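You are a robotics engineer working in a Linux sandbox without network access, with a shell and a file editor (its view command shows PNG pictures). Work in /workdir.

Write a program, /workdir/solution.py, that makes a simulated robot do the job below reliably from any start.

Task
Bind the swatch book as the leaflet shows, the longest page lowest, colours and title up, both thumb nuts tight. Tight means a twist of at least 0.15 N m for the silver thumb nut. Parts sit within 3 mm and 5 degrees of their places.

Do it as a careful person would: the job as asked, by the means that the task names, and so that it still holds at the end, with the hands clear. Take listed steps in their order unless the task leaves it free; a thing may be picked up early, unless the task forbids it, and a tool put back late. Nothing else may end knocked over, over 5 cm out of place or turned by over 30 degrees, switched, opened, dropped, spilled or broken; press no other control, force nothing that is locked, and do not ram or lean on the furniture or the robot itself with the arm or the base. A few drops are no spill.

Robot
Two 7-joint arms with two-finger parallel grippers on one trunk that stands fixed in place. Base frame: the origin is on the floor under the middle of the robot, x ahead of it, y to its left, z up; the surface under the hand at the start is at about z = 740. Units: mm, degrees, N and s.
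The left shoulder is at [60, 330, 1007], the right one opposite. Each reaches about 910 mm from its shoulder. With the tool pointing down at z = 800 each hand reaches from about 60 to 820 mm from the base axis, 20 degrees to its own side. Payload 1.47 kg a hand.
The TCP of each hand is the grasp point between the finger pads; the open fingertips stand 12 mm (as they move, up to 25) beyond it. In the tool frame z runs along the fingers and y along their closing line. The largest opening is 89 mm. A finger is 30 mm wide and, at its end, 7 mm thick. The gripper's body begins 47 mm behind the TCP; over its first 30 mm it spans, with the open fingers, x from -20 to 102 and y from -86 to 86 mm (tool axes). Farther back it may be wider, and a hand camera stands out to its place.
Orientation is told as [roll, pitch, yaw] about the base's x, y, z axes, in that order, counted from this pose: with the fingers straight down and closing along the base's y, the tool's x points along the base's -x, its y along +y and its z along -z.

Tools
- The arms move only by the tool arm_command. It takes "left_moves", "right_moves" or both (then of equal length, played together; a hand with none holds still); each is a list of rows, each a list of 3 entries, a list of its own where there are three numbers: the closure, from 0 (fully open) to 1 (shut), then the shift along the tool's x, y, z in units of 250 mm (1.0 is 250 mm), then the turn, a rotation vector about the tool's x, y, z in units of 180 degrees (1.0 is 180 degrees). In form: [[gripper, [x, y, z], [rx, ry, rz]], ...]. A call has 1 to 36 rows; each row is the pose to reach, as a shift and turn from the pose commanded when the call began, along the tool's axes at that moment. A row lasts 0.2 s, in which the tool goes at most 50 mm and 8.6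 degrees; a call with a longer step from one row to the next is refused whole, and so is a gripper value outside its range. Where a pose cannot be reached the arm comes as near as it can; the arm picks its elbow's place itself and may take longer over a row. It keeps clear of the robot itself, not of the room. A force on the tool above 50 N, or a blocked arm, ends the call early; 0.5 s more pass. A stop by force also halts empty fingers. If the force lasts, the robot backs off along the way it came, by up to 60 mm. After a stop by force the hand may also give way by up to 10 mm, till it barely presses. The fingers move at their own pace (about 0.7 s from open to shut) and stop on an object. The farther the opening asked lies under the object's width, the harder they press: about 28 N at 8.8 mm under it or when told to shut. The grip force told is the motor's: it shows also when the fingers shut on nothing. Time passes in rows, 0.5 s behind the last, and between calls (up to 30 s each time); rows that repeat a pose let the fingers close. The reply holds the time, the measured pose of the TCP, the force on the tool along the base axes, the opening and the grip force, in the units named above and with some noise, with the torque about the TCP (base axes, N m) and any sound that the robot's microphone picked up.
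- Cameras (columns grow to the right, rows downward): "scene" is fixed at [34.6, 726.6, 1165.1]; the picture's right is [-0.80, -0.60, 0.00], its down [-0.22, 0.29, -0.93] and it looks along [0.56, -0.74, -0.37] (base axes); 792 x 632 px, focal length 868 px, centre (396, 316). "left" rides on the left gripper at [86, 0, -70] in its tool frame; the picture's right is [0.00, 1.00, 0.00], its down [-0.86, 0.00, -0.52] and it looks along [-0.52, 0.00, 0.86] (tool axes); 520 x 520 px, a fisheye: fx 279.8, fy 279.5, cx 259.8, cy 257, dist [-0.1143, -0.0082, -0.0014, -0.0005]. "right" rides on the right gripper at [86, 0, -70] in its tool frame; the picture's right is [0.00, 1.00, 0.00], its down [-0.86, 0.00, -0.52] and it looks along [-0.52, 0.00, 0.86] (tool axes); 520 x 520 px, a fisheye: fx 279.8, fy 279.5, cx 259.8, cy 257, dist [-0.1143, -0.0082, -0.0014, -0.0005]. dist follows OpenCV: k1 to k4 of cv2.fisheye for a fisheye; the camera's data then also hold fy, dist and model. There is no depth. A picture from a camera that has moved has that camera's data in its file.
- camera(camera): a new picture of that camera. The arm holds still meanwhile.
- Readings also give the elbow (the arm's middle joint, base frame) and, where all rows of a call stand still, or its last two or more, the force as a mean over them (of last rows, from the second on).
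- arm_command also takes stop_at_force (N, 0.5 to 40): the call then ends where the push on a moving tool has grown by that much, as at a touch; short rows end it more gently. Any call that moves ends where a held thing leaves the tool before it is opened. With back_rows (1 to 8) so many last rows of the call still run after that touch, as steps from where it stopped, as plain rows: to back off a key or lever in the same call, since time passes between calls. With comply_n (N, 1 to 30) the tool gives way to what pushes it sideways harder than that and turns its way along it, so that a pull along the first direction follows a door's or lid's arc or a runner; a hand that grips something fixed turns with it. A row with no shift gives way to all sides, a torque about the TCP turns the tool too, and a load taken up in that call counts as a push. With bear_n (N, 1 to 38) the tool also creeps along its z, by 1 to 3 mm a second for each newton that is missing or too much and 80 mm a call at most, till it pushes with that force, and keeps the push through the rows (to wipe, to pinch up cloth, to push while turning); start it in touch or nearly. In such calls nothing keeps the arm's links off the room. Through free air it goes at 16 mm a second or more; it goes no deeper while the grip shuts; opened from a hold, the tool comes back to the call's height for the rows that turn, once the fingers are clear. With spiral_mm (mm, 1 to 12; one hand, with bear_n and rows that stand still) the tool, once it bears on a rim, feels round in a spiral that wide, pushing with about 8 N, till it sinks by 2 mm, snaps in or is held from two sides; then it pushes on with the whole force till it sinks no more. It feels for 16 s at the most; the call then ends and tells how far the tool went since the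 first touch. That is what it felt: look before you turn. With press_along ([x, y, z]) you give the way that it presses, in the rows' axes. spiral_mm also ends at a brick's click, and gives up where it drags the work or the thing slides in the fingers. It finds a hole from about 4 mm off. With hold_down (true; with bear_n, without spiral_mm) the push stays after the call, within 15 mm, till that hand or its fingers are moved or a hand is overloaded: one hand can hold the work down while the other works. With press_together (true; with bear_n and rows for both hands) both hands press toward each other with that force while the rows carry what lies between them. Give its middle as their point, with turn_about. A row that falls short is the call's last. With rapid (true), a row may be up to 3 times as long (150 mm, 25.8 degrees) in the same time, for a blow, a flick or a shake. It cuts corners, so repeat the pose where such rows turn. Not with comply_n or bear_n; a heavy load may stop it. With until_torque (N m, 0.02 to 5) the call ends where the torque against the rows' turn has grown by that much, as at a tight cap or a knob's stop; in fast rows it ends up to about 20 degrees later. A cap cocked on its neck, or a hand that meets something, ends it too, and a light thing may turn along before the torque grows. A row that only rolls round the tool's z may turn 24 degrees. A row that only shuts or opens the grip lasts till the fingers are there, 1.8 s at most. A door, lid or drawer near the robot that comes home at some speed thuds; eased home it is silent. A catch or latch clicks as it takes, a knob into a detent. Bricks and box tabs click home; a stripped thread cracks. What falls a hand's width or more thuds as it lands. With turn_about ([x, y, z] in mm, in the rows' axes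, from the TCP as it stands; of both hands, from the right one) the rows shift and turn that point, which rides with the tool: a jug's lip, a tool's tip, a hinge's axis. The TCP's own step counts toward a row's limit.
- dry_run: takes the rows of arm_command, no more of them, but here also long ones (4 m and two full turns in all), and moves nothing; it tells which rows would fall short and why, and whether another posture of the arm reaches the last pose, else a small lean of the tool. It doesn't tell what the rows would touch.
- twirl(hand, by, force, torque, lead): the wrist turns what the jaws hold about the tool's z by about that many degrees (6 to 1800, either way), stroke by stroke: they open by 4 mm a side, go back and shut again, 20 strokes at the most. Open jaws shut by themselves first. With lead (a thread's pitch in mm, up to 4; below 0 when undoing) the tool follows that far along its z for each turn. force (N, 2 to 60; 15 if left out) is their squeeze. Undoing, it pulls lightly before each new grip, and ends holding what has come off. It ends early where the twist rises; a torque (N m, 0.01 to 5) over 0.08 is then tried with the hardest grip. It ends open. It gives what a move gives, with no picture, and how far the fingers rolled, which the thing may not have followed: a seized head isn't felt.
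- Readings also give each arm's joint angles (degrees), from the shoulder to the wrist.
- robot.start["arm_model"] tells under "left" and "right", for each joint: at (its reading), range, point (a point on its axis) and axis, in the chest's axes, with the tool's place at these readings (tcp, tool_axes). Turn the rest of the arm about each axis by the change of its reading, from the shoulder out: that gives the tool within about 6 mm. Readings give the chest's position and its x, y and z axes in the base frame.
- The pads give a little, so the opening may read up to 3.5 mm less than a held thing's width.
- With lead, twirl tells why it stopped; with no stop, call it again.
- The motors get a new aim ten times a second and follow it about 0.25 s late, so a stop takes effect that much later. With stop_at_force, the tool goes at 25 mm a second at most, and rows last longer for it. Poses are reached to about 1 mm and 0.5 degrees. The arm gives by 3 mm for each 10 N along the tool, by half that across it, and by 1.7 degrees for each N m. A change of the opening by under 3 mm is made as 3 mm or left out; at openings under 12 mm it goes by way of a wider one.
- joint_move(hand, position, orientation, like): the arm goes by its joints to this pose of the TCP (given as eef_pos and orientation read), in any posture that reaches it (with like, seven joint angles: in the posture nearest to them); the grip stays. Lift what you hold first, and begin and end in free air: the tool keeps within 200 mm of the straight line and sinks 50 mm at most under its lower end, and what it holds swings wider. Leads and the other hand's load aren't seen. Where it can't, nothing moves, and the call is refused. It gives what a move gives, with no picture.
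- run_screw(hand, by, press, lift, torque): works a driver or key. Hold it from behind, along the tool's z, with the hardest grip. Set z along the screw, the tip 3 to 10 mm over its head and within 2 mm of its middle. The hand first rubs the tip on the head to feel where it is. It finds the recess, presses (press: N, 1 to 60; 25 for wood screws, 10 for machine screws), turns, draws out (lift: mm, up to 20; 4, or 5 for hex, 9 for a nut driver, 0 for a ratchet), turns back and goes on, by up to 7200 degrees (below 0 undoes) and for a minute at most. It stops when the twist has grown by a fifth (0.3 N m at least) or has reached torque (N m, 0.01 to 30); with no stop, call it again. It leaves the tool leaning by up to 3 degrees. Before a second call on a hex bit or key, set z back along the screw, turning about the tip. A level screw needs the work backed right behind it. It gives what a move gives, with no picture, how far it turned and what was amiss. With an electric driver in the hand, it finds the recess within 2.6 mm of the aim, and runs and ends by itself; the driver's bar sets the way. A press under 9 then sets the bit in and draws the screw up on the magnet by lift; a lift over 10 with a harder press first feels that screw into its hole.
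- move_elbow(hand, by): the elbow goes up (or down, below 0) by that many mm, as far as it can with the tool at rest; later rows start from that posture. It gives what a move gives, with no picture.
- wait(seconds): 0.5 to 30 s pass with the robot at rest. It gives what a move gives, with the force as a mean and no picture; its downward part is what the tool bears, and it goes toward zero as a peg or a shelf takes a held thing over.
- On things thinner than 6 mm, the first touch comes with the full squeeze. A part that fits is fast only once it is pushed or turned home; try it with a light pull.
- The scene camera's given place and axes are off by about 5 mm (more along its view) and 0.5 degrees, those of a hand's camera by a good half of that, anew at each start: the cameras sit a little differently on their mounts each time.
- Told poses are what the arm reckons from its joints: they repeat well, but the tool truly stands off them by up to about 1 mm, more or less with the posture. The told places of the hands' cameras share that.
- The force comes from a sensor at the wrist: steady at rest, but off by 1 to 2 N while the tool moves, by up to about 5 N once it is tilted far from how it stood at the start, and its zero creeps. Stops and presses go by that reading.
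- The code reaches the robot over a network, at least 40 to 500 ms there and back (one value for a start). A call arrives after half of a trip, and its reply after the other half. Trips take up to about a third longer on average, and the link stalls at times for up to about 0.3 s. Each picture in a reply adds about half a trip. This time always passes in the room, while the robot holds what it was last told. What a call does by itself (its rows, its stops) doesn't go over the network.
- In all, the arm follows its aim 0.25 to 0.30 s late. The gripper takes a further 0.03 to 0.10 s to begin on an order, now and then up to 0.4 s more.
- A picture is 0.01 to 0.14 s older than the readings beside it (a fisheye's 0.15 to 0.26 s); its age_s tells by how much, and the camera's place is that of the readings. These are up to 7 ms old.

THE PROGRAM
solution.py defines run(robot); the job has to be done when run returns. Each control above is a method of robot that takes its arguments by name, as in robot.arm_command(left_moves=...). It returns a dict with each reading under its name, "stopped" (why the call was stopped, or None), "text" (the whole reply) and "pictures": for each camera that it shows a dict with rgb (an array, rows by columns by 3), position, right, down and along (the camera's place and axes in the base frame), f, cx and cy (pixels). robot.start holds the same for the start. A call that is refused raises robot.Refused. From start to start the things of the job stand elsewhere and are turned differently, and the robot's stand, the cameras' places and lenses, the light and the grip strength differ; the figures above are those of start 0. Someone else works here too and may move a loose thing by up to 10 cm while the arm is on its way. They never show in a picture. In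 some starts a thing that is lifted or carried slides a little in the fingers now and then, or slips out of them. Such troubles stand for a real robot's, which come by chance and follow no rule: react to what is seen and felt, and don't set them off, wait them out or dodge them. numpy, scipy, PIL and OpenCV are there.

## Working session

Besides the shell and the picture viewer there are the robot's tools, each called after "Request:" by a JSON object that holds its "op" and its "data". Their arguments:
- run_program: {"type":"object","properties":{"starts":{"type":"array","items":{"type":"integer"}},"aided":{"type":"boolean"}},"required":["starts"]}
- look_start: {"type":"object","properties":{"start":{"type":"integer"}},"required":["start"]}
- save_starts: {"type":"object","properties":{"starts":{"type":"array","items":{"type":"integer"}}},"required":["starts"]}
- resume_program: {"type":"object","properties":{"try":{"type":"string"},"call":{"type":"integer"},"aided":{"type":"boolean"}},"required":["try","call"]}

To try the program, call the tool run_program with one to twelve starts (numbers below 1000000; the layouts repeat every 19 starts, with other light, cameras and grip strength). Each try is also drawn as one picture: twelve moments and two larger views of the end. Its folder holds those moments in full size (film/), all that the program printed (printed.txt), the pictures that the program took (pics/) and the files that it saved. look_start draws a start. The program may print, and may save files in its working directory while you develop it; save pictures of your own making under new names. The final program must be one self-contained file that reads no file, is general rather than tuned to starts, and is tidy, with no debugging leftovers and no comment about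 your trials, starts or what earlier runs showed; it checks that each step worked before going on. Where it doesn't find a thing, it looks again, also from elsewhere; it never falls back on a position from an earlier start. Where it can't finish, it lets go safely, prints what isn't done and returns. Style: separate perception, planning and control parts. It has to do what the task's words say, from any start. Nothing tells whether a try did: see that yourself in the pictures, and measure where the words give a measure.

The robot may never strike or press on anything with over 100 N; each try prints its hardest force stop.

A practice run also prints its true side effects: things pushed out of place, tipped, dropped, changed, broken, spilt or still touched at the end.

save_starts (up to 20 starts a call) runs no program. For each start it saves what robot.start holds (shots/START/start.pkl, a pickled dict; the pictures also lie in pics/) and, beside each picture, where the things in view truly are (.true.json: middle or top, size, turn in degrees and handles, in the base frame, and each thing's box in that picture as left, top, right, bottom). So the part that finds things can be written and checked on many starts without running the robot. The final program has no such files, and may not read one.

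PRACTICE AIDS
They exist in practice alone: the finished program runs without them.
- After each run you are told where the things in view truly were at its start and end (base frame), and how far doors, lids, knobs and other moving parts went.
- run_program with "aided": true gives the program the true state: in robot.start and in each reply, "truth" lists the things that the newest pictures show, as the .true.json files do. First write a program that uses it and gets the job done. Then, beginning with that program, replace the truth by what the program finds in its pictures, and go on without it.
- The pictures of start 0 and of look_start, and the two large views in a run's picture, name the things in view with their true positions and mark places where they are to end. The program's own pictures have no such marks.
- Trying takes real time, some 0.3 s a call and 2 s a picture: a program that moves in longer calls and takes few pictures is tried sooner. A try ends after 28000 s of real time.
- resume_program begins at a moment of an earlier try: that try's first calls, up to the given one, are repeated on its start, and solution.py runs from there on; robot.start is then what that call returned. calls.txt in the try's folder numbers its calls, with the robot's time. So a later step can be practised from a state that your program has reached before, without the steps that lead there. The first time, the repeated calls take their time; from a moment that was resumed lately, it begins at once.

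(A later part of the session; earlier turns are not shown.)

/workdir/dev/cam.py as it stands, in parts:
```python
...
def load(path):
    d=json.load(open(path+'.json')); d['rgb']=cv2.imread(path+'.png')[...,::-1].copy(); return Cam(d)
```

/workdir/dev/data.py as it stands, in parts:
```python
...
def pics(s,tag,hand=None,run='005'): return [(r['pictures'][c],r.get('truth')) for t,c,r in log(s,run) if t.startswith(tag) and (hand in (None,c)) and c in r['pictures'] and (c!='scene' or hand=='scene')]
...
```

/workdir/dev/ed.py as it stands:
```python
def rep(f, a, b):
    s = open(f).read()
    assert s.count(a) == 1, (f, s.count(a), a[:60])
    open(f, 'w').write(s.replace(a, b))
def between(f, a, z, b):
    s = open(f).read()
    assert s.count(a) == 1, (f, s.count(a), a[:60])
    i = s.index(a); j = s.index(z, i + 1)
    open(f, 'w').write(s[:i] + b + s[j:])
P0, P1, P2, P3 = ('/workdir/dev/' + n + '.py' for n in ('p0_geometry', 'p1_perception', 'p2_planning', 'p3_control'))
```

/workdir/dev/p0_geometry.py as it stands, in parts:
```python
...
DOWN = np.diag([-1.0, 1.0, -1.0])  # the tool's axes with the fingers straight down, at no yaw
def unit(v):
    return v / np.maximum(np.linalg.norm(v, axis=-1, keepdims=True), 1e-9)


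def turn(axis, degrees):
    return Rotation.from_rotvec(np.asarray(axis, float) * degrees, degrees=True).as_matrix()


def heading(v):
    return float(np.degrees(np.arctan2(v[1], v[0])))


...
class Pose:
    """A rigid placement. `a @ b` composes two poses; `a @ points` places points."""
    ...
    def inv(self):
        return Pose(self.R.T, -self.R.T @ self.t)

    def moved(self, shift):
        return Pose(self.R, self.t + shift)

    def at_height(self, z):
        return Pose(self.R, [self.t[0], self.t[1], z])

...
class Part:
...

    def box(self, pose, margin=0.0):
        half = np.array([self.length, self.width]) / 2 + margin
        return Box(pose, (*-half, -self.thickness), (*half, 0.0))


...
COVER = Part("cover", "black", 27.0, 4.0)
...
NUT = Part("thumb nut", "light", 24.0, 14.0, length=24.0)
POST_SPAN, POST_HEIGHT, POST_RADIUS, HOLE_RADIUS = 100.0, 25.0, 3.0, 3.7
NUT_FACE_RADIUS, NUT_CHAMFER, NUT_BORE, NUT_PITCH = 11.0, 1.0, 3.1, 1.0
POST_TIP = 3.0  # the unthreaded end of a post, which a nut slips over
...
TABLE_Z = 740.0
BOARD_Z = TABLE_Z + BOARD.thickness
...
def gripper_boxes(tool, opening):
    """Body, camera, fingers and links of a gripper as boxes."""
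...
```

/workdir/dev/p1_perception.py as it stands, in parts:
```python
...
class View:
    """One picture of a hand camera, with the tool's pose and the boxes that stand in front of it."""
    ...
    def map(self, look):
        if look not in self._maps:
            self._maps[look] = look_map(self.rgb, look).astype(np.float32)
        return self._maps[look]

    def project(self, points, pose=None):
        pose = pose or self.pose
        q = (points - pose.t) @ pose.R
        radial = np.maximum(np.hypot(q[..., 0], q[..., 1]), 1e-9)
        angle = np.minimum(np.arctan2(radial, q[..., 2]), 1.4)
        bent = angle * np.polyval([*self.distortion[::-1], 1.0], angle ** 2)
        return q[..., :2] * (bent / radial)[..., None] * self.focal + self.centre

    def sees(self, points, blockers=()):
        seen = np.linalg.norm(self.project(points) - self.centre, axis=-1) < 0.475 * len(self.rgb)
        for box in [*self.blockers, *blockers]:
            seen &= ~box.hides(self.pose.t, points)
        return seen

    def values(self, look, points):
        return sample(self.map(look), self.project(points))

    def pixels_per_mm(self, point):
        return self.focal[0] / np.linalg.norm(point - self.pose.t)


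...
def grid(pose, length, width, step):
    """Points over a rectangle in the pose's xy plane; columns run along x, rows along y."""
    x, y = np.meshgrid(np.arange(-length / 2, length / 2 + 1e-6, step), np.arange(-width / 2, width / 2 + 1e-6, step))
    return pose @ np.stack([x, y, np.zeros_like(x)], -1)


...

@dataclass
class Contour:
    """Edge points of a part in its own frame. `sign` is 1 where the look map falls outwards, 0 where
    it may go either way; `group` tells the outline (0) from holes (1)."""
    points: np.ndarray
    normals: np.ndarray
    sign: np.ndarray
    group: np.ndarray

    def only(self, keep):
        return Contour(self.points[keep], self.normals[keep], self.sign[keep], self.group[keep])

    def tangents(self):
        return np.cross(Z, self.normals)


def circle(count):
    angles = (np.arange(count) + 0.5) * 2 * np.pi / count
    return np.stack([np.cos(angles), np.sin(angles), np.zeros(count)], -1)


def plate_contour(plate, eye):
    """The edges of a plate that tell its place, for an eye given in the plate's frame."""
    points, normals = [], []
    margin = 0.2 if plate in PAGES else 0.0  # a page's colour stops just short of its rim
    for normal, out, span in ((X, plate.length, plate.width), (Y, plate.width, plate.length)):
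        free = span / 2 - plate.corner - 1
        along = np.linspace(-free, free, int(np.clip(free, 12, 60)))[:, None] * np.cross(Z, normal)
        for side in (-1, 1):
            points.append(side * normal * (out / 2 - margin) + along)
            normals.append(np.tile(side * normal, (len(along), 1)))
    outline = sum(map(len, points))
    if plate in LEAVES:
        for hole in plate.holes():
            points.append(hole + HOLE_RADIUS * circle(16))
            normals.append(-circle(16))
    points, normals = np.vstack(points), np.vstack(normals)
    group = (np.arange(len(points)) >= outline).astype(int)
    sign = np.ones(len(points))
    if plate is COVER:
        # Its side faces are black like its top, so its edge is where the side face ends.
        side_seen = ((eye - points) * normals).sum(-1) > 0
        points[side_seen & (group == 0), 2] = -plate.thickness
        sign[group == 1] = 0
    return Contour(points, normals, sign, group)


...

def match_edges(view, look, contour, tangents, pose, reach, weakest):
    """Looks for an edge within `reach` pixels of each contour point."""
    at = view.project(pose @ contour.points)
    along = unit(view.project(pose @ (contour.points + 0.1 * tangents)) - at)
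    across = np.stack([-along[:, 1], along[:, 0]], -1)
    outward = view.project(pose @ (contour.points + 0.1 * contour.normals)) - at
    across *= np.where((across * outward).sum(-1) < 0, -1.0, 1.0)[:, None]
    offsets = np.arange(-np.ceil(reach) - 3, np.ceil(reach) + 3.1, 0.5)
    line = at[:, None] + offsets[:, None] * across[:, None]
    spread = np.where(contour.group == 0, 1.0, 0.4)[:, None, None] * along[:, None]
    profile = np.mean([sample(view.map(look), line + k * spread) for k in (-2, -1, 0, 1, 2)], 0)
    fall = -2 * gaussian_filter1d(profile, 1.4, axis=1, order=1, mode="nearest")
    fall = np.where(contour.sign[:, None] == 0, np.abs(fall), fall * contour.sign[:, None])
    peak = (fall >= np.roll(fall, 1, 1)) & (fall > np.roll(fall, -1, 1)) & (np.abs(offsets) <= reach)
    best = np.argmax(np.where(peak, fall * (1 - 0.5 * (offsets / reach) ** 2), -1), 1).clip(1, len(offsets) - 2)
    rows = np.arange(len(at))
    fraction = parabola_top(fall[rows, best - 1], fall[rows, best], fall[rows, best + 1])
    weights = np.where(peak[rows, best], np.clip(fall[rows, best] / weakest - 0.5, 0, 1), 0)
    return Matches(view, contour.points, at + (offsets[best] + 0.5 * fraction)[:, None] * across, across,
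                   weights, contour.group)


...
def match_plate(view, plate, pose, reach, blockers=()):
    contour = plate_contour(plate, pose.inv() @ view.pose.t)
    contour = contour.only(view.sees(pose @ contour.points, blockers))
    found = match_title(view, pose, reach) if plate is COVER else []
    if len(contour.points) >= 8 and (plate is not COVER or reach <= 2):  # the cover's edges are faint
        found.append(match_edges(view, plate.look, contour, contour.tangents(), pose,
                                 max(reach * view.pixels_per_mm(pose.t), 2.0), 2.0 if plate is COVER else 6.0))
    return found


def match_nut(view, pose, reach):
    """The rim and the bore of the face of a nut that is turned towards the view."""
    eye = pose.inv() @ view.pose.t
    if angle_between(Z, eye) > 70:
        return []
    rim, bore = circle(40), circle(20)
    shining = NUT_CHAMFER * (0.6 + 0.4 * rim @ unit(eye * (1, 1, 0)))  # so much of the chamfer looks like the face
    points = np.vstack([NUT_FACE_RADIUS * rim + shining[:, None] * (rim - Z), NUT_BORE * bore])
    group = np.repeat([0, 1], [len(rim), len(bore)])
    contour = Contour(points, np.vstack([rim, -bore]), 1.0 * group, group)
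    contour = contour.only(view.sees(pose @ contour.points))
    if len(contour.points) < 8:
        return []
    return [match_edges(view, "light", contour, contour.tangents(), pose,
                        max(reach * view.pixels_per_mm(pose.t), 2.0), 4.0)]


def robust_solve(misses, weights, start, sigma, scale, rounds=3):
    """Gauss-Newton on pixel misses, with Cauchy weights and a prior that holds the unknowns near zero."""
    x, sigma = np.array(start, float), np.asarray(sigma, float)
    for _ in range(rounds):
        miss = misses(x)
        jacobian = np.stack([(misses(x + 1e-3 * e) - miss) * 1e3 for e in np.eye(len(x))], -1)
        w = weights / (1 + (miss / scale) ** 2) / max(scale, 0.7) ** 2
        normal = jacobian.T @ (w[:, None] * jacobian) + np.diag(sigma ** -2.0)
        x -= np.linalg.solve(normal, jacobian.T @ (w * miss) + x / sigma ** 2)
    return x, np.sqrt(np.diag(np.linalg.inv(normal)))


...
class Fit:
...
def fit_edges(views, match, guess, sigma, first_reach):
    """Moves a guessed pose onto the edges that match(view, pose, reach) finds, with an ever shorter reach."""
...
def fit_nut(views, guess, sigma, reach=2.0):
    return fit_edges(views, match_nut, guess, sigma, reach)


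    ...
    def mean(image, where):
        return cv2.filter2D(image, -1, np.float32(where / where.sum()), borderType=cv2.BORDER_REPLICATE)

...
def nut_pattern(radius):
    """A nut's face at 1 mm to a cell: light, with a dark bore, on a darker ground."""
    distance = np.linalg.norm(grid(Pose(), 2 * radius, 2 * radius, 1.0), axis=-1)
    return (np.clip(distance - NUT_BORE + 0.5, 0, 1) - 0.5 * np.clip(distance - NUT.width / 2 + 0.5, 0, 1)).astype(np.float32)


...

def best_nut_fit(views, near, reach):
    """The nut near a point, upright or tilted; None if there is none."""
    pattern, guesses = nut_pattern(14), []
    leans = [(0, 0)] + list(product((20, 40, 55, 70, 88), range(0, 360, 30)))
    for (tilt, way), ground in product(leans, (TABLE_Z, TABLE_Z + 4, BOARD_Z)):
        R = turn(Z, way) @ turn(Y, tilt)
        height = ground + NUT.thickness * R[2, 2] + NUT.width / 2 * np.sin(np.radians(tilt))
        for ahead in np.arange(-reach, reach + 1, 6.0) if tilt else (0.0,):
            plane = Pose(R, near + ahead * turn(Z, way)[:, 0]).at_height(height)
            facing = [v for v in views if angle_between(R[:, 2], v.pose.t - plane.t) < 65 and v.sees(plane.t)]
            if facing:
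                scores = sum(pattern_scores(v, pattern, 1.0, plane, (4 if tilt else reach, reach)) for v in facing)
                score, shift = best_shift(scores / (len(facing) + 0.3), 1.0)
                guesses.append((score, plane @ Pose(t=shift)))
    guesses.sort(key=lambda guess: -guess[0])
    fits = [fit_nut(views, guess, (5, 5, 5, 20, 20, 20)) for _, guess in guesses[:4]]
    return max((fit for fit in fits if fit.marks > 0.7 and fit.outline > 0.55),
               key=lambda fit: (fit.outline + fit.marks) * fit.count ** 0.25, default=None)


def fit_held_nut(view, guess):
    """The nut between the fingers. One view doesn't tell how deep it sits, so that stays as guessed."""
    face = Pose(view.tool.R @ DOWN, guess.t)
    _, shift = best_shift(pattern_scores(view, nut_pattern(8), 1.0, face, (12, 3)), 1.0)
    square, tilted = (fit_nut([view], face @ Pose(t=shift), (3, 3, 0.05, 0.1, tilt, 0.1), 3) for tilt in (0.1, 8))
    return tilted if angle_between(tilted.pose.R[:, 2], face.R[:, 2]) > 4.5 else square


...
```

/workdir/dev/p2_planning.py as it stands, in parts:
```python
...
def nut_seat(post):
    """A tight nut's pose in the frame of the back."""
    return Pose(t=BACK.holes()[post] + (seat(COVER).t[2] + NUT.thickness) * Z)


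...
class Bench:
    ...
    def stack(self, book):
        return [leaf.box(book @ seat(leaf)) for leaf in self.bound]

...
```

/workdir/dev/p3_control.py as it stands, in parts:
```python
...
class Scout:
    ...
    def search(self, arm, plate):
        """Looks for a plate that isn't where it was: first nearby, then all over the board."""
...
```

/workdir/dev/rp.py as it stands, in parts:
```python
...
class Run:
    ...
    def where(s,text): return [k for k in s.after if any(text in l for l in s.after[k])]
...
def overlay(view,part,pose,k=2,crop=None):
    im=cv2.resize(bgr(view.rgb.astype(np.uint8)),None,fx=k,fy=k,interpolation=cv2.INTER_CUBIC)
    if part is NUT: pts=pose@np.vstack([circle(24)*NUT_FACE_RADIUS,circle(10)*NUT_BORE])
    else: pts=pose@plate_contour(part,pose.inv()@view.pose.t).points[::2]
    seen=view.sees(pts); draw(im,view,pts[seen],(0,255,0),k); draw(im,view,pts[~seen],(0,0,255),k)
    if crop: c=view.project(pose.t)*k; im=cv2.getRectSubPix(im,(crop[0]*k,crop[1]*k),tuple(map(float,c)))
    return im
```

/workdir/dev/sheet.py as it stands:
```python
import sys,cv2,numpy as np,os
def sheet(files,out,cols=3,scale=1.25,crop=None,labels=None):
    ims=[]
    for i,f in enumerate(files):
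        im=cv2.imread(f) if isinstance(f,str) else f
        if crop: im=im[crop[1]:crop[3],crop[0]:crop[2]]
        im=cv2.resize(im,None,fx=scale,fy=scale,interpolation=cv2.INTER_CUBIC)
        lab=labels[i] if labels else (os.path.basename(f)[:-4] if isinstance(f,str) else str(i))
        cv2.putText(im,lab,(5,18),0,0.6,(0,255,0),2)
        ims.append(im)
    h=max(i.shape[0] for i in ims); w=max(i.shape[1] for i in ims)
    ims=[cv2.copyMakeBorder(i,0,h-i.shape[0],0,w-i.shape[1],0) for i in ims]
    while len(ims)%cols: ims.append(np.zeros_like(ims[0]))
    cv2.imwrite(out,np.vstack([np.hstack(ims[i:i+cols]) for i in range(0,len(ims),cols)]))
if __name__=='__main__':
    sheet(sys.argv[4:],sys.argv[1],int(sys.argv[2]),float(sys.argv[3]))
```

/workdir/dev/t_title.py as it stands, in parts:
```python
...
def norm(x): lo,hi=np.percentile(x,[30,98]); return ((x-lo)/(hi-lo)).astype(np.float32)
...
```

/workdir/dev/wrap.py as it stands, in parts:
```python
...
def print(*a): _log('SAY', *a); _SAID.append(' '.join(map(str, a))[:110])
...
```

```bash
cd /workdir/dev; cat > nutsets.py <<'E'
from rp import *
def sets(pattern):
    out=[]
    for d in sorted(glob.glob('/workdir/runs/'+pattern)):
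        r=Run(d.split('/')[-1]); cur=[]
        for k in range(len(r.pics)):
            if 'examine_nut' not in r.pics[k][2]: continue
            L=[l for l in r.after[k] if 'best_nut_fit' in l]
            if not L: cur=[k]; continue
            cur=cur+[k]
            if len(cur)==3: out.pop()
            m=re.search(r'(\[.*?\]) yaw (\S+) tilt (\S+)',L[0])
            out.append(dict(run=d.split('/')[-1],ks=cur,pics=[(r.pics[j][3],r.corr[r.pics[j][1]],r.state[j]) for j in cur],near=r.state[cur[1]][0].t*(1,1,0)+(0,0,757),old=m and (np.array(eval(m[1])),float(m[3])),truth=r.pics[k][4]))
    return out
def views(s): return [View(p,c,st[0],gripper_boxes(*st)) for p,c,st in s['pics']]
E
cat > a.py <<'E'
from nutsets import *
S=sets('01[134]_*'); print(len(S))
keep=[]; seen={}
for s in S:
    kind='none' if not s['old'] else 'up' if s['old'][1]<7 else 'tilt'
    key=(s['run'],kind,tuple((s['near'][:2]/30).round())); seen[key]=seen.get(key,0)+1
    if seen[key]<=(1 if kind=='up' else 3): s['kind']=kind; keep.append(s)
for s in keep:
    if s['kind']!='up': print(s['run'],s['ks'],s['near'][:2],s['old'])
print(len(keep)); pickle.dump(keep,open('nutsets.pkl','wb'))
E
python a.py
```

```text
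160
011_start26 [43, 44, 45] [303.1 241.5] (array([304.7, 245.1, 755.7]), 47.5)
011_start26 [46, 47, 48] [304.5 245. ] (array([305. , 245.1, 754.9]), 47.8)
011_start26 [69, 70, 71] [344.9 -28.2] None
011_start26 [75, 76, 77] [359.8  -9.4] None
011_start26 [78, 79, 80] [358.  -39.3] None
011_start26 [81, 82, 83] [277.2 -87.7] None
011_start26 [86, 87, 88] [327.6 -15.7] None
011_start26 [89, 90, 91] [ 254.2 -106.4] None
011_start26 [92, 93, 94] [299.1  86.6] None
011_start26 [97, 98, 99] [350.8   4.6] None
011_start26 [100, 101, 102] [351.1 -52.6] None
011_start26 [103, 104, 105] [272.7 -73.9] None
011_start26 [108, 109, 110] [329.9  -8.5] None
011_start26 [111, 112, 113] [326.7 -41.5] None
011_start26 [114, 115, 116] [ 255.  -112.7] None
011_start26 [120, 121, 122] [ 628.9 -300.8] None
011_start26 [123, 124, 125] [666.9 327.1] None
011_start26 [126, 127, 128] [ 460.4 -394.7] None
011_start26 [134, 135, 136] [ 253.1 -108.6] None
011_start26 [137, 138, 139] [637.8 365.9] None
011_start26 [142, 143, 144] [350.2   5.5] None
011_start26 [145, 146, 147] [351.3 -50.4] None
011_start26 [148, 149, 150] [273.  -74.1] None
011_start26 [153, 154, 155] [328.5  -8.8] None
011_start26 [159, 160, 161] [ 255.6 -111.9] None
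011_start26 [165, 166, 167] [ 647.  -384.2] None
011_start26 [168, 169, 170] [553.3  87.1] None
011_start26 [171, 172, 173] [ 447.9 -237. ] None
011_start26 [182, 183, 184] [298.1 118.8] None
011_start31 [45, 46, 47] [677.2 531.4] None
011_start31 [48, 49, 50] [550.9 142.8] None
011_start31 [53, 54, 55] [387.3 -68.9] None
011_start31 [56, 57, 58] [379.4 -27.6] None
011_start31 [59, 60, 61] [ 558.6 -182.6] None
011_start31 [64, 65, 66] [ 779.1 -209.7] None
011_start31 [67, 68, 69] [639.6 -98.5] None
011_start31 [70, 71, 72] [667.9 405.4] None
011_start31 [75, 76, 77] [384.8 -96.2] None
011_start31 [78, 79, 80] [379.5 -41.4] None
011_start31 [81, 82, 83] [432.8 424.9] None
013_start38 [41, 42, 43] [393.6 174.5] (array([393.6, 175.2, 754.1]), 9.6)
013_start38 [44, 45, 46] [393.8 175.1] (array([393.5, 175.1, 754.2]), 9.2)
013_start50 [41, 42, 43] [565.2 331. ] None
013_start50 [44, 45, 46] [ 545.1 -183.2] None
013_start50 [47, 48, 49] [ 805.7 -191.9] None
013_start50 [52, 53, 54] [644.5 171.3] None
013_start50 [55, 56, 57] [353.1  22.2] None
013_start50 [58, 59, 60] [621.5 -79.7] None
013_start50 [63, 64, 65] [667.5 395.8] None
013_start50 [66, 67, 68] [567.8 340.6] None
013_start50 [69, 70, 71] [391.8 102.4] (array([389.5, 108.2, 755.2]), 54.2)
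013_start50 [72, 73, 74] [389.8 108.3] (array([389.4, 108.2, 755.6]), 55.6)
014_start64 [43, 44, 45] [305.  243.7] (array([305.2, 244.9, 755.2]), 42.2)
014_start64 [46, 47, 48] [305.  245.3] None
014_start64 [52, 53, 54] [304.5 243.5] (array([305.4, 245. , 754.8]), 41.5)
014_start64 [55, 56, 57] [305.3 244.6] None
014_start64 [61, 62, 63] [305.1 243. ] None
014_start64 [73, 74, 75] [497.8  49.9] None
014_start64 [76, 77, 78] [304.2 242.8] (array([305.6, 244. , 753.8]), 42.4)
014_start69 [41, 42, 43] [392.1 107. ] (array([389.7, 108.4, 754.5]), 51.3)
014_start69 [44, 45, 46] [390.1 109. ] (array([389.1, 108.2, 755.3]), 55.2)
014_start76 [44, 45, 46] [393.  173.4] (array([393. , 174.6, 755.2]), 10.8)
014_start76 [47, 48, 49] [393.2 174. ] (array([392.9, 174.9, 754.6]), 12.0)
014_start83 [43, 44, 45] [302.8 246.1] (array([304.6, 245. , 754.7]), 41.8)
014_start83 [46, 47, 48] [303.8 245.6] (array([304.5, 244.9, 755.2]), 41.5)
014_start88 [41, 42, 43] [385.6 106.3] (array([389.6, 108.6, 755.8]), 57.5)
014_start88 [44, 45, 46] [389.1 108.5] (array([389.5, 108.7, 756.3]), 56.7)
138
```

```bash
cd /workdir/dev; cat > nut3d.py <<'E'
NUT_DISC, NUT_BOSS_RADIUS = 9.0, 7.0
def nut_contour(eye):
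    """The edges of a nut that show to an eye given in the nut's frame, and their tangents."""
    near, rim = unit(eye * (1, 1, 0)), circle(40)
    # So much of a chamfer looks like the flat next to it.
    shining = NUT_CHAMFER * (0.6 + 0.4 * rim @ near)[:, None]
    up = eye[2] > -NUT_DISC / 2
    flat, inward = (0.0, -Z) if up else (-NUT_DISC, Z)
    rings = [(NUT_FACE_RADIUS * rim + flat * Z + shining * (rim + inward), rim, 0),
             (NUT.width / 2 * circle(LOW) + flat * Z + (NUT_DISC - NUT_CHAMFER) * inward, circle(LOW), 0),
             (NUT_BOSS_RADIUS * circle(24) - (NUT.thickness - 0.3) * Z, circle(24), 0)]
    if abs(unit(eye)[2]) > 0.35:
        rings.append((NUT_BORE * circle(20) - (not up) * NUT.thickness * Z, -circle(20), 1))
    points, normals = (np.vstack([ring[k] for ring in rings]) for k in (0, 1))
    group = np.concatenate([np.full(len(ring[0]), ring[2]) for ring in rings])
    tangents = np.cross(Z, normals)
    if abs(unit(eye)[2]) < 0.75:
        for side, (radius, depth) in product((-1, 1), ((12, 2), (12, 3.7), (12, 5.3), (12, 7), (7, 10.5), (7, 12.5))):
            normal = side * np.cross(Z, near)
            points, normals, tangents = np.vstack([points, radius * normal - depth * Z]), np.vstack([normals, normal]), np.vstack([tangents, Z])
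            group = np.append(group, 0)
    rays = points[:, None] + np.arange(1, 26, 1.5)[:, None] * unit(eye - points)[:, None]
    radial, depth = np.linalg.norm(rays[..., :2], axis=-1), -rays[..., 2]
    inside = (depth > 0.6) & (depth < NUT.thickness - 0.6) & (radial < np.where(depth < NUT_DISC - 0.6, 11.5, NUT_BOSS_RADIUS - 0.3))
    keep = ~inside.any(1)
    keep[40:40 + LOW] &= circle(LOW) @ unit(eye) > LOWMIN
    return Contour(points, normals, 1.0 * group, group).only(keep), tangents[keep]
LOW, LOWMIN = 32, 0.35

def match_nut3(view, pose, reach):
    contour, tangents = nut_contour(pose.inv() @ view.pose.t)
    seen = view.sees(pose @ contour.points)
    if seen.sum() < 8:
        return []
    return [match_edges(view, "light", contour.only(seen), tangents[seen], pose, max(reach * view.pixels_per_mm(pose.t), 2.0), 4.0)]

def edge_directions(view):
    """For each pixel the direction of its edge as a complex number of twice the angle; near 0 where there is none."""
    light = cv2.GaussianBlur(view.map("light"), None, 0.7)
    slope = np.gradient(light, axis=1) + 1j * np.gradient(light, axis=0)
    field = slope ** 2 / (np.abs(slope) ** 2 + C ** 2)
    return cv2.GaussianBlur(np.dstack([field.real, field.imag]).astype(np.float32), None, 0.6)
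C = 6.0
def nut_guesses(views, near, reach):
    span = np.arange(-reach, reach + 0.1, 1.0)
    middles = np.stack(np.meshgrid(near[0] + span, near[1] + span, np.arange(TABLE_Z + 4, BOARD_Z + 36, 1.5)), -1).reshape(len(span), -1, 3)
    looks = []
    for view in views:
        pixels = view.project(middles)
        centre = pixels.mean((0, 1)).round(); half = int(np.abs(pixels - centre).max()) + 2
        field = edge_directions(view)
        field = np.dstack([cv2.getRectSubPix(field[..., k], (2 * (half + 32) + 1,) * 2, tuple(centre)) for k in (0, 1)])
        looks.append((view, field, np.float32(pixels - centre + half)))
    guesses = []
    for tilt in range(0, 181, 12):
        for way in np.linspace(0, 360, int(24 * np.sin(np.radians(tilt))) + 1, endpoint=False):
            pose = Pose(turn(Z, way) @ turn(Y, tilt), near) @ Pose(t=NUT.thickness / 2 * Z)
            total = 0
            for view, field, cells in looks:
                contour, tangents = nut_contour(pose.inv() @ view.pose.t)
                at = view.project(pose @ contour.points)
                along = unit(view.project(pose @ (contour.points + 0.1 * tangents)) - at) @ (1, 1j)
                column, row = np.int32((at - view.project(near)).round().clip(-32, 32) + 32).T
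                pattern = np.zeros((65, 65, 2), np.float32)
                np.add.at(pattern, (row, column), -np.c_[(along ** 2).real, (along ** 2).imag] / len(at) ** POW)
                total = total + cv2.remap(cv2.matchTemplate(field, pattern, cv2.TM_CCORR), cells, None, cv2.INTER_LINEAR)
            best = np.unravel_index(total.argmax(), total.shape)
            guesses.append((total[best] / len(views), pose.moved(middles[best] - near)))
    return sorted(guesses, key=lambda guess: -guess[0])
POW = 0.75
def best3(views, near, reach):
    g = nut_guesses(views, near, reach)
    fits = [fit_edges(views, match_nut3, guess, (5, 5, 5, 20, 20, 20), 1.2) for _, guess in g[:5]]
    return g, max(fits, key=lambda fit: (fit.outline + fit.marks / 2) * fit.count ** 0.25)
E
cat > a.py <<'E'
from nutsets import *
exec(open('nut3d.py').read())
S=pickle.load(open('nutsets.pkl','rb'))
ups=[s for s in S if s['kind']=='up'][::6]; ti=[s for s in S if s['kind']=='tilt' or (s['kind']=='none' and '64' in s['run'])]; no=[s for s in S if s['kind']=='none' and '64' not in s['run']][::5]
ims=[]
for s in ups+ti+no:
    V=views(s); t0=time.time(); g,f=best3(V,s['near']+(4,-5,0),18)
    print(s['run'][-2:],s['kind'],len(V),s['old'] and (s['old'][0].tolist(),s['old'][1]),'| g %.2f tilt %.0f'%(g[0][0],g[0][1].tilt),'| fit',f.pose.t.round(1),'tilt %.1f way %.0f out %.2f marks %.2f n %d %.1fs'%(f.pose.tilt,heading(f.pose.R[:,2]),f.outline,f.marks,f.count,time.time()-t0))
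E
python a.py
```

```text
20 up 2 ([518.2, 215.6, 761.1], 2.5) | g 2.42 tilt 12 | fit [518.1 215.7 761.8] tilt 3.7 way -111 out 0.91 marks 1.00 n 127 1.4s
38 up 2 ([446.9, 182.3, 759.5], 4.6) | g 2.45 tilt 12 | fit [446.8 182.3 760.6] tilt 3.2 way -167 out 0.92 marks 1.00 n 127 1.4s
41 up 2 ([555.5, -90.5, 761.5], 5.7) | g 2.53 tilt 12 | fit [555.5 -90.4 762.5] tilt 2.0 way -165 out 0.76 marks 1.00 n 127 1.4s
44 up 2 ([553.8, 1.4, 761.3], 0.8) | g 2.46 tilt 12 | fit [553.9   1.4 762. ] tilt 1.7 way -124 out 0.90 marks 1.00 n 127 1.3s
47 up 2 ([632.5, 62.3, 759.5], 2.9) | g 2.46 tilt 0 | fit [632.5  62.4 760.5] tilt 1.9 way 157 out 0.87 marks 1.00 n 127 1.3s
50 up 2 ([463.5, 225.9, 760.6], 4.5) | g 2.53 tilt 12 | fit [463.4 225.9 761.3] tilt 2.7 way -136 out 0.87 marks 1.00 n 127 1.4s
54 up 2 ([564.3, -16.0, 760.4], 4.8) | g 2.51 tilt 12 | fit [564.3 -16.  761.6] tilt 4.4 way -149 out 0.93 marks 1.00 n 125 1.3s
59 up 2 ([494.1, 327.8, 761.3], 3.0) | g 2.49 tilt 12 | fit [494.1 327.8 761.2] tilt 2.2 way -125 out 0.97 marks 1.00 n 127 1.4s
67 up 2 ([401.5, -65.2, 761.3], 2.6) | g 2.52 tilt 12 | fit [401.5 -65.2 761.2] tilt 2.7 way -166 out 0.92 marks 1.00 n 126 1.3s
72 up 2 ([373.2, 290.9, 762.7], 5.0) | g 2.48 tilt 12 | fit [373.2 290.8 762.7] tilt 4.6 way -128 out 0.92 marks 1.00 n 126 1.3s
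75 up 2 ([510.7, 176.8, 761.5], 2.0) | g 2.44 tilt 12 | fit [510.7 176.8 761.5] tilt 2.1 way 151 out 0.92 marks 1.00 n 127 1.3s
83 up 2 ([364.5, 234.8, 761.9], 1.5) | g 2.41 tilt 12 | fit [364.5 234.8 761.9] tilt 1.5 way -156 out 0.93 marks 1.00 n 127 1.3s
26 tilt 3 ([304.7, 245.1, 755.7], 47.5) | g 1.51 tilt 48 | fit [304.8 245.3 755.1] tilt 43.2 way -173 out 0.72 marks 1.00 n 215 2.0s
26 tilt 3 ([305.0, 245.1, 754.9], 47.8) | g 1.57 tilt 48 | fit [305.  245.3 754.8] tilt 43.0 way -175 out 0.72 marks 1.00 n 214 2.0s
38 tilt 3 ([393.6, 175.2, 754.1], 9.6) | g 2.13 tilt 12 | fit [393.5 175.2 754.8] tilt 9.9 way -169 out 0.90 marks 0.97 n 190 2.0s
38 tilt 3 ([393.5, 175.1, 754.2], 9.2) | g 1.95 tilt 12 | fit [393.4 175.2 754.7] tilt 9.4 way -173 out 0.84 marks 0.95 n 193 2.1s
50 tilt 3 ([389.5, 108.2, 755.2], 54.2) | g 1.71 tilt 60 | fit [389.6 108.2 754.8] tilt 50.9 way -169 out 0.79 marks 0.97 n 228 2.0s
50 tilt 3 ([389.4, 108.2, 755.6], 55.6) | g 1.66 tilt 60 | fit [389.6 108.2 755.1] tilt 50.8 way -169 out 0.91 marks 1.00 n 223 2.1s
64 tilt 3 ([305.2, 244.9, 755.2], 42.2) | g 1.55 tilt 36 | fit [305.3 244.9 755.2] tilt 42.7 way -174 out 0.74 marks 1.00 n 224 2.1s
64 none 3 None | g 1.43 tilt 36 | fit [305.2 245.  754.9] tilt 42.5 way -175 out 0.65 marks 1.00 n 232 2.1s
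64 tilt 3 ([305.4, 245.0, 754.8], 41.5) | g 1.57 tilt 48 | fit [305.4 245.  754.8] tilt 42.6 way -174 out 0.74 marks 1.00 n 207 2.1s
64 none 3 None | g 1.52 tilt 36 | fit [305.4 244.9 755.3] tilt 42.3 way -174 out 0.72 marks 1.00 n 224 2.0s
64 none 3 None | g 1.52 tilt 36 | fit [305.2 245.  755.1] tilt 42.2 way -174 out 0.63 marks 0.95 n 224 2.0s
64 none 3 None | g 1.60 tilt 24 | fit [481.4  31.  783.7] tilt 1.8 way 123 out 0.89 marks 0.85 n 204 2.0s
64 tilt 3 ([305.6, 244.0, 753.8], 42.4) | g 1.58 tilt 48 | fit [305.2 243.7 754.7] tilt 41.9 way -165 out 0.75 marks 1.00 n 206 2.1s
69 tilt 3 ([389.7, 108.4, 754.5], 51.3) | g 1.60 tilt 60 | fit [389.8 108.2 754.3] tilt 51.4 way -169 out 0.79 marks 1.00 n 226 2.1s
69 tilt 3 ([389.1, 108.2, 755.3], 55.2) | g 1.54 tilt 60 | fit [389.8 108.1 754. ] tilt 50.9 way -168 out 0.78 marks 1.00 n 217 2.1s
76 tilt 3 ([393.0, 174.6, 755.2], 10.8) | g 2.13 tilt 12 | fit [393.  174.6 755.1] tilt 10.7 way -172 out 0.86 marks 1.00 n 190 2.1s
76 tilt 3 ([392.9, 174.9, 754.6], 12.0) | g 2.12 tilt 12 | fit [392.9 174.9 754.5] tilt 12.2 way -174 out 0.81 marks 1.00 n 198 2.1s
83 tilt 3 ([304.6, 245.0, 754.7], 41.8) | g 1.51 tilt 36 | fit [304.7 245.  754.5] tilt 43.0 way -175 out 0.80 marks 1.00 n 215 2.1s
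83 tilt 3 ([304.5, 244.9, 755.2], 41.5) | g 1.56 tilt 48 | fit [304.5 244.9 755.1] tilt 43.1 way -175 out 0.81 marks 1.00 n 214 2.1s
88 tilt 3 ([389.6, 108.6, 755.8], 57.5) | g 1.50 tilt 60 | fit [390.2 108.5 754.9] tilt 50.5 way -169 out 0.80 marks 1.00 n 215 2.1s
88 tilt 3 ([389.5, 108.7, 756.3], 56.7) | g 1.56 tilt 60 | fit [390.3 108.6 755. ] tilt 50.5 way -169 out 0.78 marks 1.00 n 226 2.0s
26 none 3 None | g 1.50 tilt 12 | fit [351.3 -23.1 790.2] tilt 0.5 way -48 out 0.93 marks 0.91 n 199 2.0s
26 none 3 None | g 1.45 tilt 24 | fit [278.1 -91.2 784.4] tilt 0.7 way 26 out 0.86 marks 0.84 n 204 2.0s
26 none 3 None | g 1.90 tilt 0 | fit [351.4 -23.1 790. ] tilt 2.1 way -62 out 0.85 marks 0.87 n 202 2.0s
26 none 3 None | g 0.41 tilt 108 | fit [ 459.4 -380.8  760.8] tilt 96.1 way 86 out 0.29 marks 0.10 n 258 2.1s
26 none 3 None | g 2.15 tilt 0 | fit [278.5 -91.5 784.3] tilt 1.1 way -76 out 0.77 marks 0.90 n 200 2.0s
26 none 3 None | g 1.14 tilt 72 | fit [ 438.2 -266.8  763.4] tilt 76.9 way -93 out 0.34 marks 0.34 n 237 2.0s
31 none 3 None | g 0.71 tilt 84 | fit [363.9 -31.8 750.7] tilt 89.8 way -169 out 0.27 marks 0.22 n 268 2.0s
31 none 3 None | g 0.67 tilt 84 | fit [383.8 -88.2 747.9] tilt 90.0 way 12 out 0.20 marks 0.33 n 254 2.0s
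50 none 3 None | g 0.33 tilt 72 | fit [ 785.2 -195.1  785. ] tilt 70.0 way -161 out 0.10 marks 0.00 n 244 2.0s
50 none 3 None | g 0.31 tilt 60 | fit [564.1 358.9 787.5] tilt 57.6 way 106 out 0.14 marks 0.15 n 241 2.1s
```

```bash
cd /workdir/dev; python - <<'E'
import pickle
s=pickle.load(open('/workdir/shots/0/start.pkl','rb')); print(s['arm_model']['left']['range'])
E
cat > a.py <<'E'
from ed import *
rep(P0,"NUT_FACE_RADIUS, NUT_CHAMFER, NUT_BORE, NUT_PITCH = 11.0, 1.0, 3.1, 1.0",
"NUT_DISC, NUT_CHAMFER, NUT_PITCH = 9.0, 1.0, 1.0  # a nut is a knurled disc on a narrower boss\nBOSS_RADIUS, BORE_RADIUS = 7.0, 3.1")
between(P1,"@dataclass\nclass Contour:","def circle(",'''@dataclass
class Contour:
    """Edge points of a part in its own frame. `sign` is 1 where the look map falls outwards, 0 where
    it may go either way; `group` tells the outline (0) from holes (1)."""
    points: np.ndarray
    normals: np.ndarray
    tangents: np.ndarray
    sign: np.ndarray
    group: np.ndarray

    def only(self, keep):
        return Contour(*(column[keep] for column in vars(self).values()))

    def in_picture(self, view, pose):
        """The pixels of the points, and the way that the edge runs there."""
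        at = view.project(pose @ self.points)
        return at, unit(view.project(pose @ (self.points + 0.1 * self.tangents)) - at)


''')
rep(P1,'''    return Contour(points, normals, sign, group)
''','''    return Contour(points, normals, np.cross(Z, normals), sign, group)


def nut_hides(eye, points):
    """Which points of a nut lie behind its own body; all in the nut's frame."""
    rays = points[:, None] + np.arange(1, NUT.width, 1.5)[:, None] * unit(eye - points)[:, None]
    radial, depth = np.linalg.norm(rays[..., :2], axis=-1), -rays[..., 2]
    radius = np.where(depth < NUT_DISC - 0.6, NUT.width / 2 - 0.5, BOSS_RADIUS - 0.3)
    return ((depth > 0.6) & (depth < NUT.thickness - 0.6) & (radial < radius)).any(1)


def nut_contour(eye):
    """The edges of a nut that show to an eye given in the nut's frame."""
    sight, near, radius = unit(eye), unit(eye * (1, 1, 0)), NUT.width / 2
    flat, inward, mouth = (0 * Z, -Z, 0 * Z) if eye[2] > -NUT_DISC / 2 else (-NUT_DISC * Z, Z, -NUT.thickness * Z)
    rim, far_rim, boss, bore = circle(40), circle(32)[circle(32) @ sight > 0.35], circle(24), circle(20)
    shining = NUT_CHAMFER * (0.6 + 0.4 * rim @ near)[:, None]  # so much of the chamfer looks like the flat
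    rings = [(flat + (radius - NUT_CHAMFER) * rim + shining * (rim + inward), rim, 0),
             (flat + radius * far_rim + (NUT_DISC - NUT_CHAMFER) * inward, far_rim, 0),
             (BOSS_RADIUS * boss - (NUT.thickness - 0.3) * Z, boss, 0)]
    if abs(sight[2]) > 0.35:
        rings.append((mouth + BORE_RADIUS * bore, -bore, 1))
    edges = [(points, normals, np.cross(Z, normals), np.full(len(points), group)) for points, normals, group in rings]
    for flank in np.outer((-1, 1), np.cross(Z, near)) if abs(sight[2]) < 0.75 else ():
        depths = np.array([2, 3.7, 5.3, 7, 10.5, 12.5])[:, None]
        points = np.where(depths < NUT_DISC, radius, BOSS_RADIUS) * flank - depths * Z
        edges.append((points, np.tile(flank, (6, 1)), np.tile(Z, (6, 1)), np.zeros(6, int)))
    points, normals, tangents, group = map(np.concatenate, zip(*edges))
    return Contour(points, normals, tangents, 1.0 * group, group).only(~nut_hides(eye, points))
''')
rep(P1,'''def match_edges(view, look, contour, tangents, pose, reach, weakest):
    """Looks for an edge within `reach` pixels of each contour point."""
    at = view.project(pose @ contour.points)
    along = unit(view.project(pose @ (contour.points + 0.1 * tangents)) - at)
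''','''def match_edges(view, look, contour, pose, reach, weakest):
    """Looks for an edge within `reach` mm of each contour point."""
    reach = max(reach * view.pixels_per_mm(pose.t), 2.0)
    at, along = contour.in_picture(view, pose)
''')
rep(P1,'''        found.append(match_edges(view, plate.look, contour, contour.tangents(), pose,
                                 max(reach * view.pixels_per_mm(pose.t), 2.0), 2.0 if plate is COVER else 6.0))
''','''        found.append(match_edges(view, plate.look, contour, pose, reach, 2.0 if plate is COVER else 6.0))
''')
between(P1,"def match_nut(","def robust_solve(",'''def match_nut(view, pose, reach):
    contour = nut_contour(pose.inv() @ view.pose.t)
    contour = contour.only(view.sees(pose @ contour.points))
    return [match_edges(view, NUT.look, contour, pose, reach, 4.0)] if len(contour.points) >= 8 else []


''')
rep(P1,"distance - NUT_BORE + 0.5","distance - BORE_RADIUS + 0.5")
between(P1,"def best_nut_fit(","def fit_held_nut(",'''def doubled(directions):
    """Picture directions at twice their angle, so that the two ways along an edge count alike."""
    x, y = np.moveaxis(directions, -1, 0)
    return np.stack([x * x - y * y, 2 * x * y], -1).astype(np.float32)


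class NutScorer:
    """Tells how well the edges in a view fit a nut with its middle at each of many points."""
    SPAN = 32  # pixels from a nut's middle within which all of it shows

    def __init__(self, view, middles):
        down, right = np.gradient(cv2.GaussianBlur(view.map(NUT.look), None, 0.7))
        edges = doubled(np.dstack([down, -right])) / (down ** 2 + right ** 2 + 36)[..., None]
        pixels = view.project(middles)
        corner = np.floor(pixels.min((0, 1))) - self.SPAN
        size = tuple(int(side) for side in pixels.max((0, 1)) - corner + self.SPAN + 2)
        self.edges = cv2.warpAffine(cv2.GaussianBlur(edges, None, 0.6), np.c_[np.eye(2), -corner], size)
        self.view, self.cells = view, np.float32(pixels - corner - self.SPAN)

    def scores(self, pose):
        at, along = nut_contour(pose.inv() @ self.view.pose.t).in_picture(self.view, pose)
        offsets = (at - self.view.project(NUT.middle(pose))).round().clip(-self.SPAN, self.SPAN)
        column, row = np.int32(offsets + self.SPAN).T
        pattern = np.zeros((2 * self.SPAN + 1, 2 * self.SPAN + 1, 2), np.float32)
        np.add.at(pattern, (row, column), doubled(along) / len(at) ** 0.75)
        return cv2.remap(cv2.matchTemplate(self.edges, pattern, cv2.TM_CCORR), self.cells, None, cv2.INTER_LINEAR)


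def best_nut_fit(views, near, others):
    """The nut within 30 mm of a point, however it lies, that is none of the others; None if there is none."""
    middles = np.vstack([grid(Pose(t=near).at_height(z), 60, 60, 1.0) for z in np.arange(TABLE_Z + 4, BOARD_Z + 40, 1.5)])
    vacant = np.all([np.linalg.norm((middles - other)[..., :2], axis=-1) > 14 for other in others], axis=0)
    scorers, guesses = [NutScorer(view, middles) for view in views], []
    for tilt in range(0, 181, 12):
        for way in np.linspace(0, 360, int(24 * np.sin(np.radians(tilt))) + 1, endpoint=False):
            pose = Pose(turn(Z, way) @ turn(Y, tilt), near) @ Pose(t=NUT.thickness / 2 * Z)
            scores = vacant * sum(scorer.scores(pose) for scorer in scorers)
            guesses.append((scores.max(), pose.moved(middles.reshape(-1, 3)[scores.argmax()] - near)))
    guesses.sort(key=lambda guess: -guess[0])
    fits = [fit_nut(views, guess, (5, 5, 5, 20, 20, 20), 1.2) for _, guess in guesses[:6]]
    return max((fit for fit in fits if fit.outline > 0.5 and fit.count > 80),
               key=lambda fit: (fit.outline + fit.marks / 2) * fit.count ** 0.25, default=None)


''')
rep(P0,'''    def box(self, pose, margin=0.0):''','''    def middle(self, pose):
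        return pose @ (-self.thickness / 2 * Z)

    def box(self, pose, margin=0.0):''')
rep('rp.py',"pts=pose@np.vstack([circle(24)*NUT_FACE_RADIUS,circle(10)*NUT_BORE])","pts=pose@nut_contour(pose.inv()@view.pose.t).points")
E
python a.py; cat > a.py <<'E'
from nutsets import *
S=pickle.load(open('nutsets.pkl','rb'))
ups=[s for s in S if s['kind']=='up'][1::5]; ti=[s for s in S if s['kind']=='tilt' or (s['kind']=='none' and '64' in s['run'])][::2]; no=[s for s in S if s['kind']=='none' and '64' not in s['run'] and '26' not in s['run']]
for grp in (ups,ti,no):
  for s in grp:
    V=views(s); t0=time.time(); f=best_nut_fit(V,s['near']+(14,-20,0),[])
    print(s['run'][-2:],f and 'z%.0f t%.0f o%.2f m%.2f'%(f.pose.t[2],f.pose.tilt,f.outline,f.marks),end=' | ')
  print(round(time.time()-t0,1),'s')
H=[];Se=[]
for d in sorted(glob.glob('/workdir/runs/013_*')):
    r=Run(d.split('/')[-1])
    for k in r.where('fit_held_nut')[:6]: H.append((r.view(k),r.pose(k,'fit_held_nut')))
    for k in r.where('fit_nut<nut_height'):
        l=[l for l in r.after[k] if 'nut_height' in l][0]
        Se.append((float(re.search(r'out (\S+)',l)[1])>0.7,r.view(k),r.pose(k,'fit_plate<locate_book')@nut_seat(0 if r.pics[k][1]=='left' else 1)))
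def st(a): a=np.array(a); return ' '.join(f'{m:.2f}±{s:.2f}[{l:.2f},{h:.2f}]' for m,s,l,h in zip(a.mean(0),a.std(0),a.min(0),a.max(0)))
A=[]
for v,p in H:
    face=Pose(v.tool.R@DOWN,p.t); f=fit_nut([v],face,(3,3,.05,.1,8,.1),3); g=fit_nut([v],face,(3,3,.05,.1,.1,.1),3)
    A.append((np.degrees((v.tool.R.T@f.pose.R[:,2])[0]),(v.tool.R.T@(g.pose.t-p.t))[0],g.outline,g.marks))
print('held',st(A))
for want in (True,False):
    C=[]
    for on,v,p in Se:
        if on==want:
            f=max((fit_nut([v],p.moved(z*Z),(.5,.5,3,.5,.5,.5)) for z in (0,3,6)),key=lambda f:f.outline); C.append((f.pose.t[2]-p.t[2],f.outline))
    print('seated',want,st(C))
E
python a.py
```

```text
[[-175.0, 175.0], [-116.0, 118.0], [-175.0, 175.0], [-3.0, 181.0], [-175.0, 175.0], [-95.0, 178.0], [-175.0, 175.0]]
20 z762 t4 o0.95 m1.00 | 38 z761 t3 o0.93 m1.00 | 41 z761 t3 o0.93 m1.00 | 43 z762 t2 o0.99 m1.00 | 46 z763 t3 o0.92 m1.00 | 49 z762 t2 o0.93 m1.00 | 50 z762 t3 o0.95 m1.00 | 54 z762 t4 o0.96 m1.00 | 58 z762 t2 o0.83 m1.00 | 64 z761 t2 o0.91 m1.00 | 69 z762 t2 o0.92 m1.00 | 72 z761 t4 o0.93 m1.00 | 75 z762 t2 o0.92 m1.00 | 83 z762 t1 o0.93 m1.00 | 2.0 s
26 z755 t43 o0.73 m1.00 | 38 z755 t10 o0.90 m0.97 | 50 z755 t51 o0.78 m0.95 | 64 z755 t43 o0.74 m1.00 | 64 z755 t43 o0.72 m1.00 | 64 z755 t42 o0.64 m0.97 | 64 z755 t41 o0.75 m1.00 | 69 z754 t51 o0.77 m1.00 | 76 z755 t12 o0.83 m1.00 | 83 z755 t43 o0.81 m1.00 | 88 z755 t51 o0.78 m1.00 | 2.5 s
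31 None | 31 None | 31 None | 31 None | 31 None | 31 None | 31 None | 31 None | 31 None | 31 None | 31 None | 50 None | 50 None | 50 None | 50 None | 50 None | 50 None | 50 None | 50 None | 2.7 s
held 1.03±0.81[-0.21,4.73] 0.07±0.16[-0.42,0.40] 0.80±0.09[0.37,0.95] 1.00±0.00[1.00,1.00]
seated True -0.29±0.42[-1.20,0.35] 0.94±0.03[0.86,0.99]
seated False 2.19±1.24[-1.39,4.12] 0.36±0.03[0.30,0.45]
```

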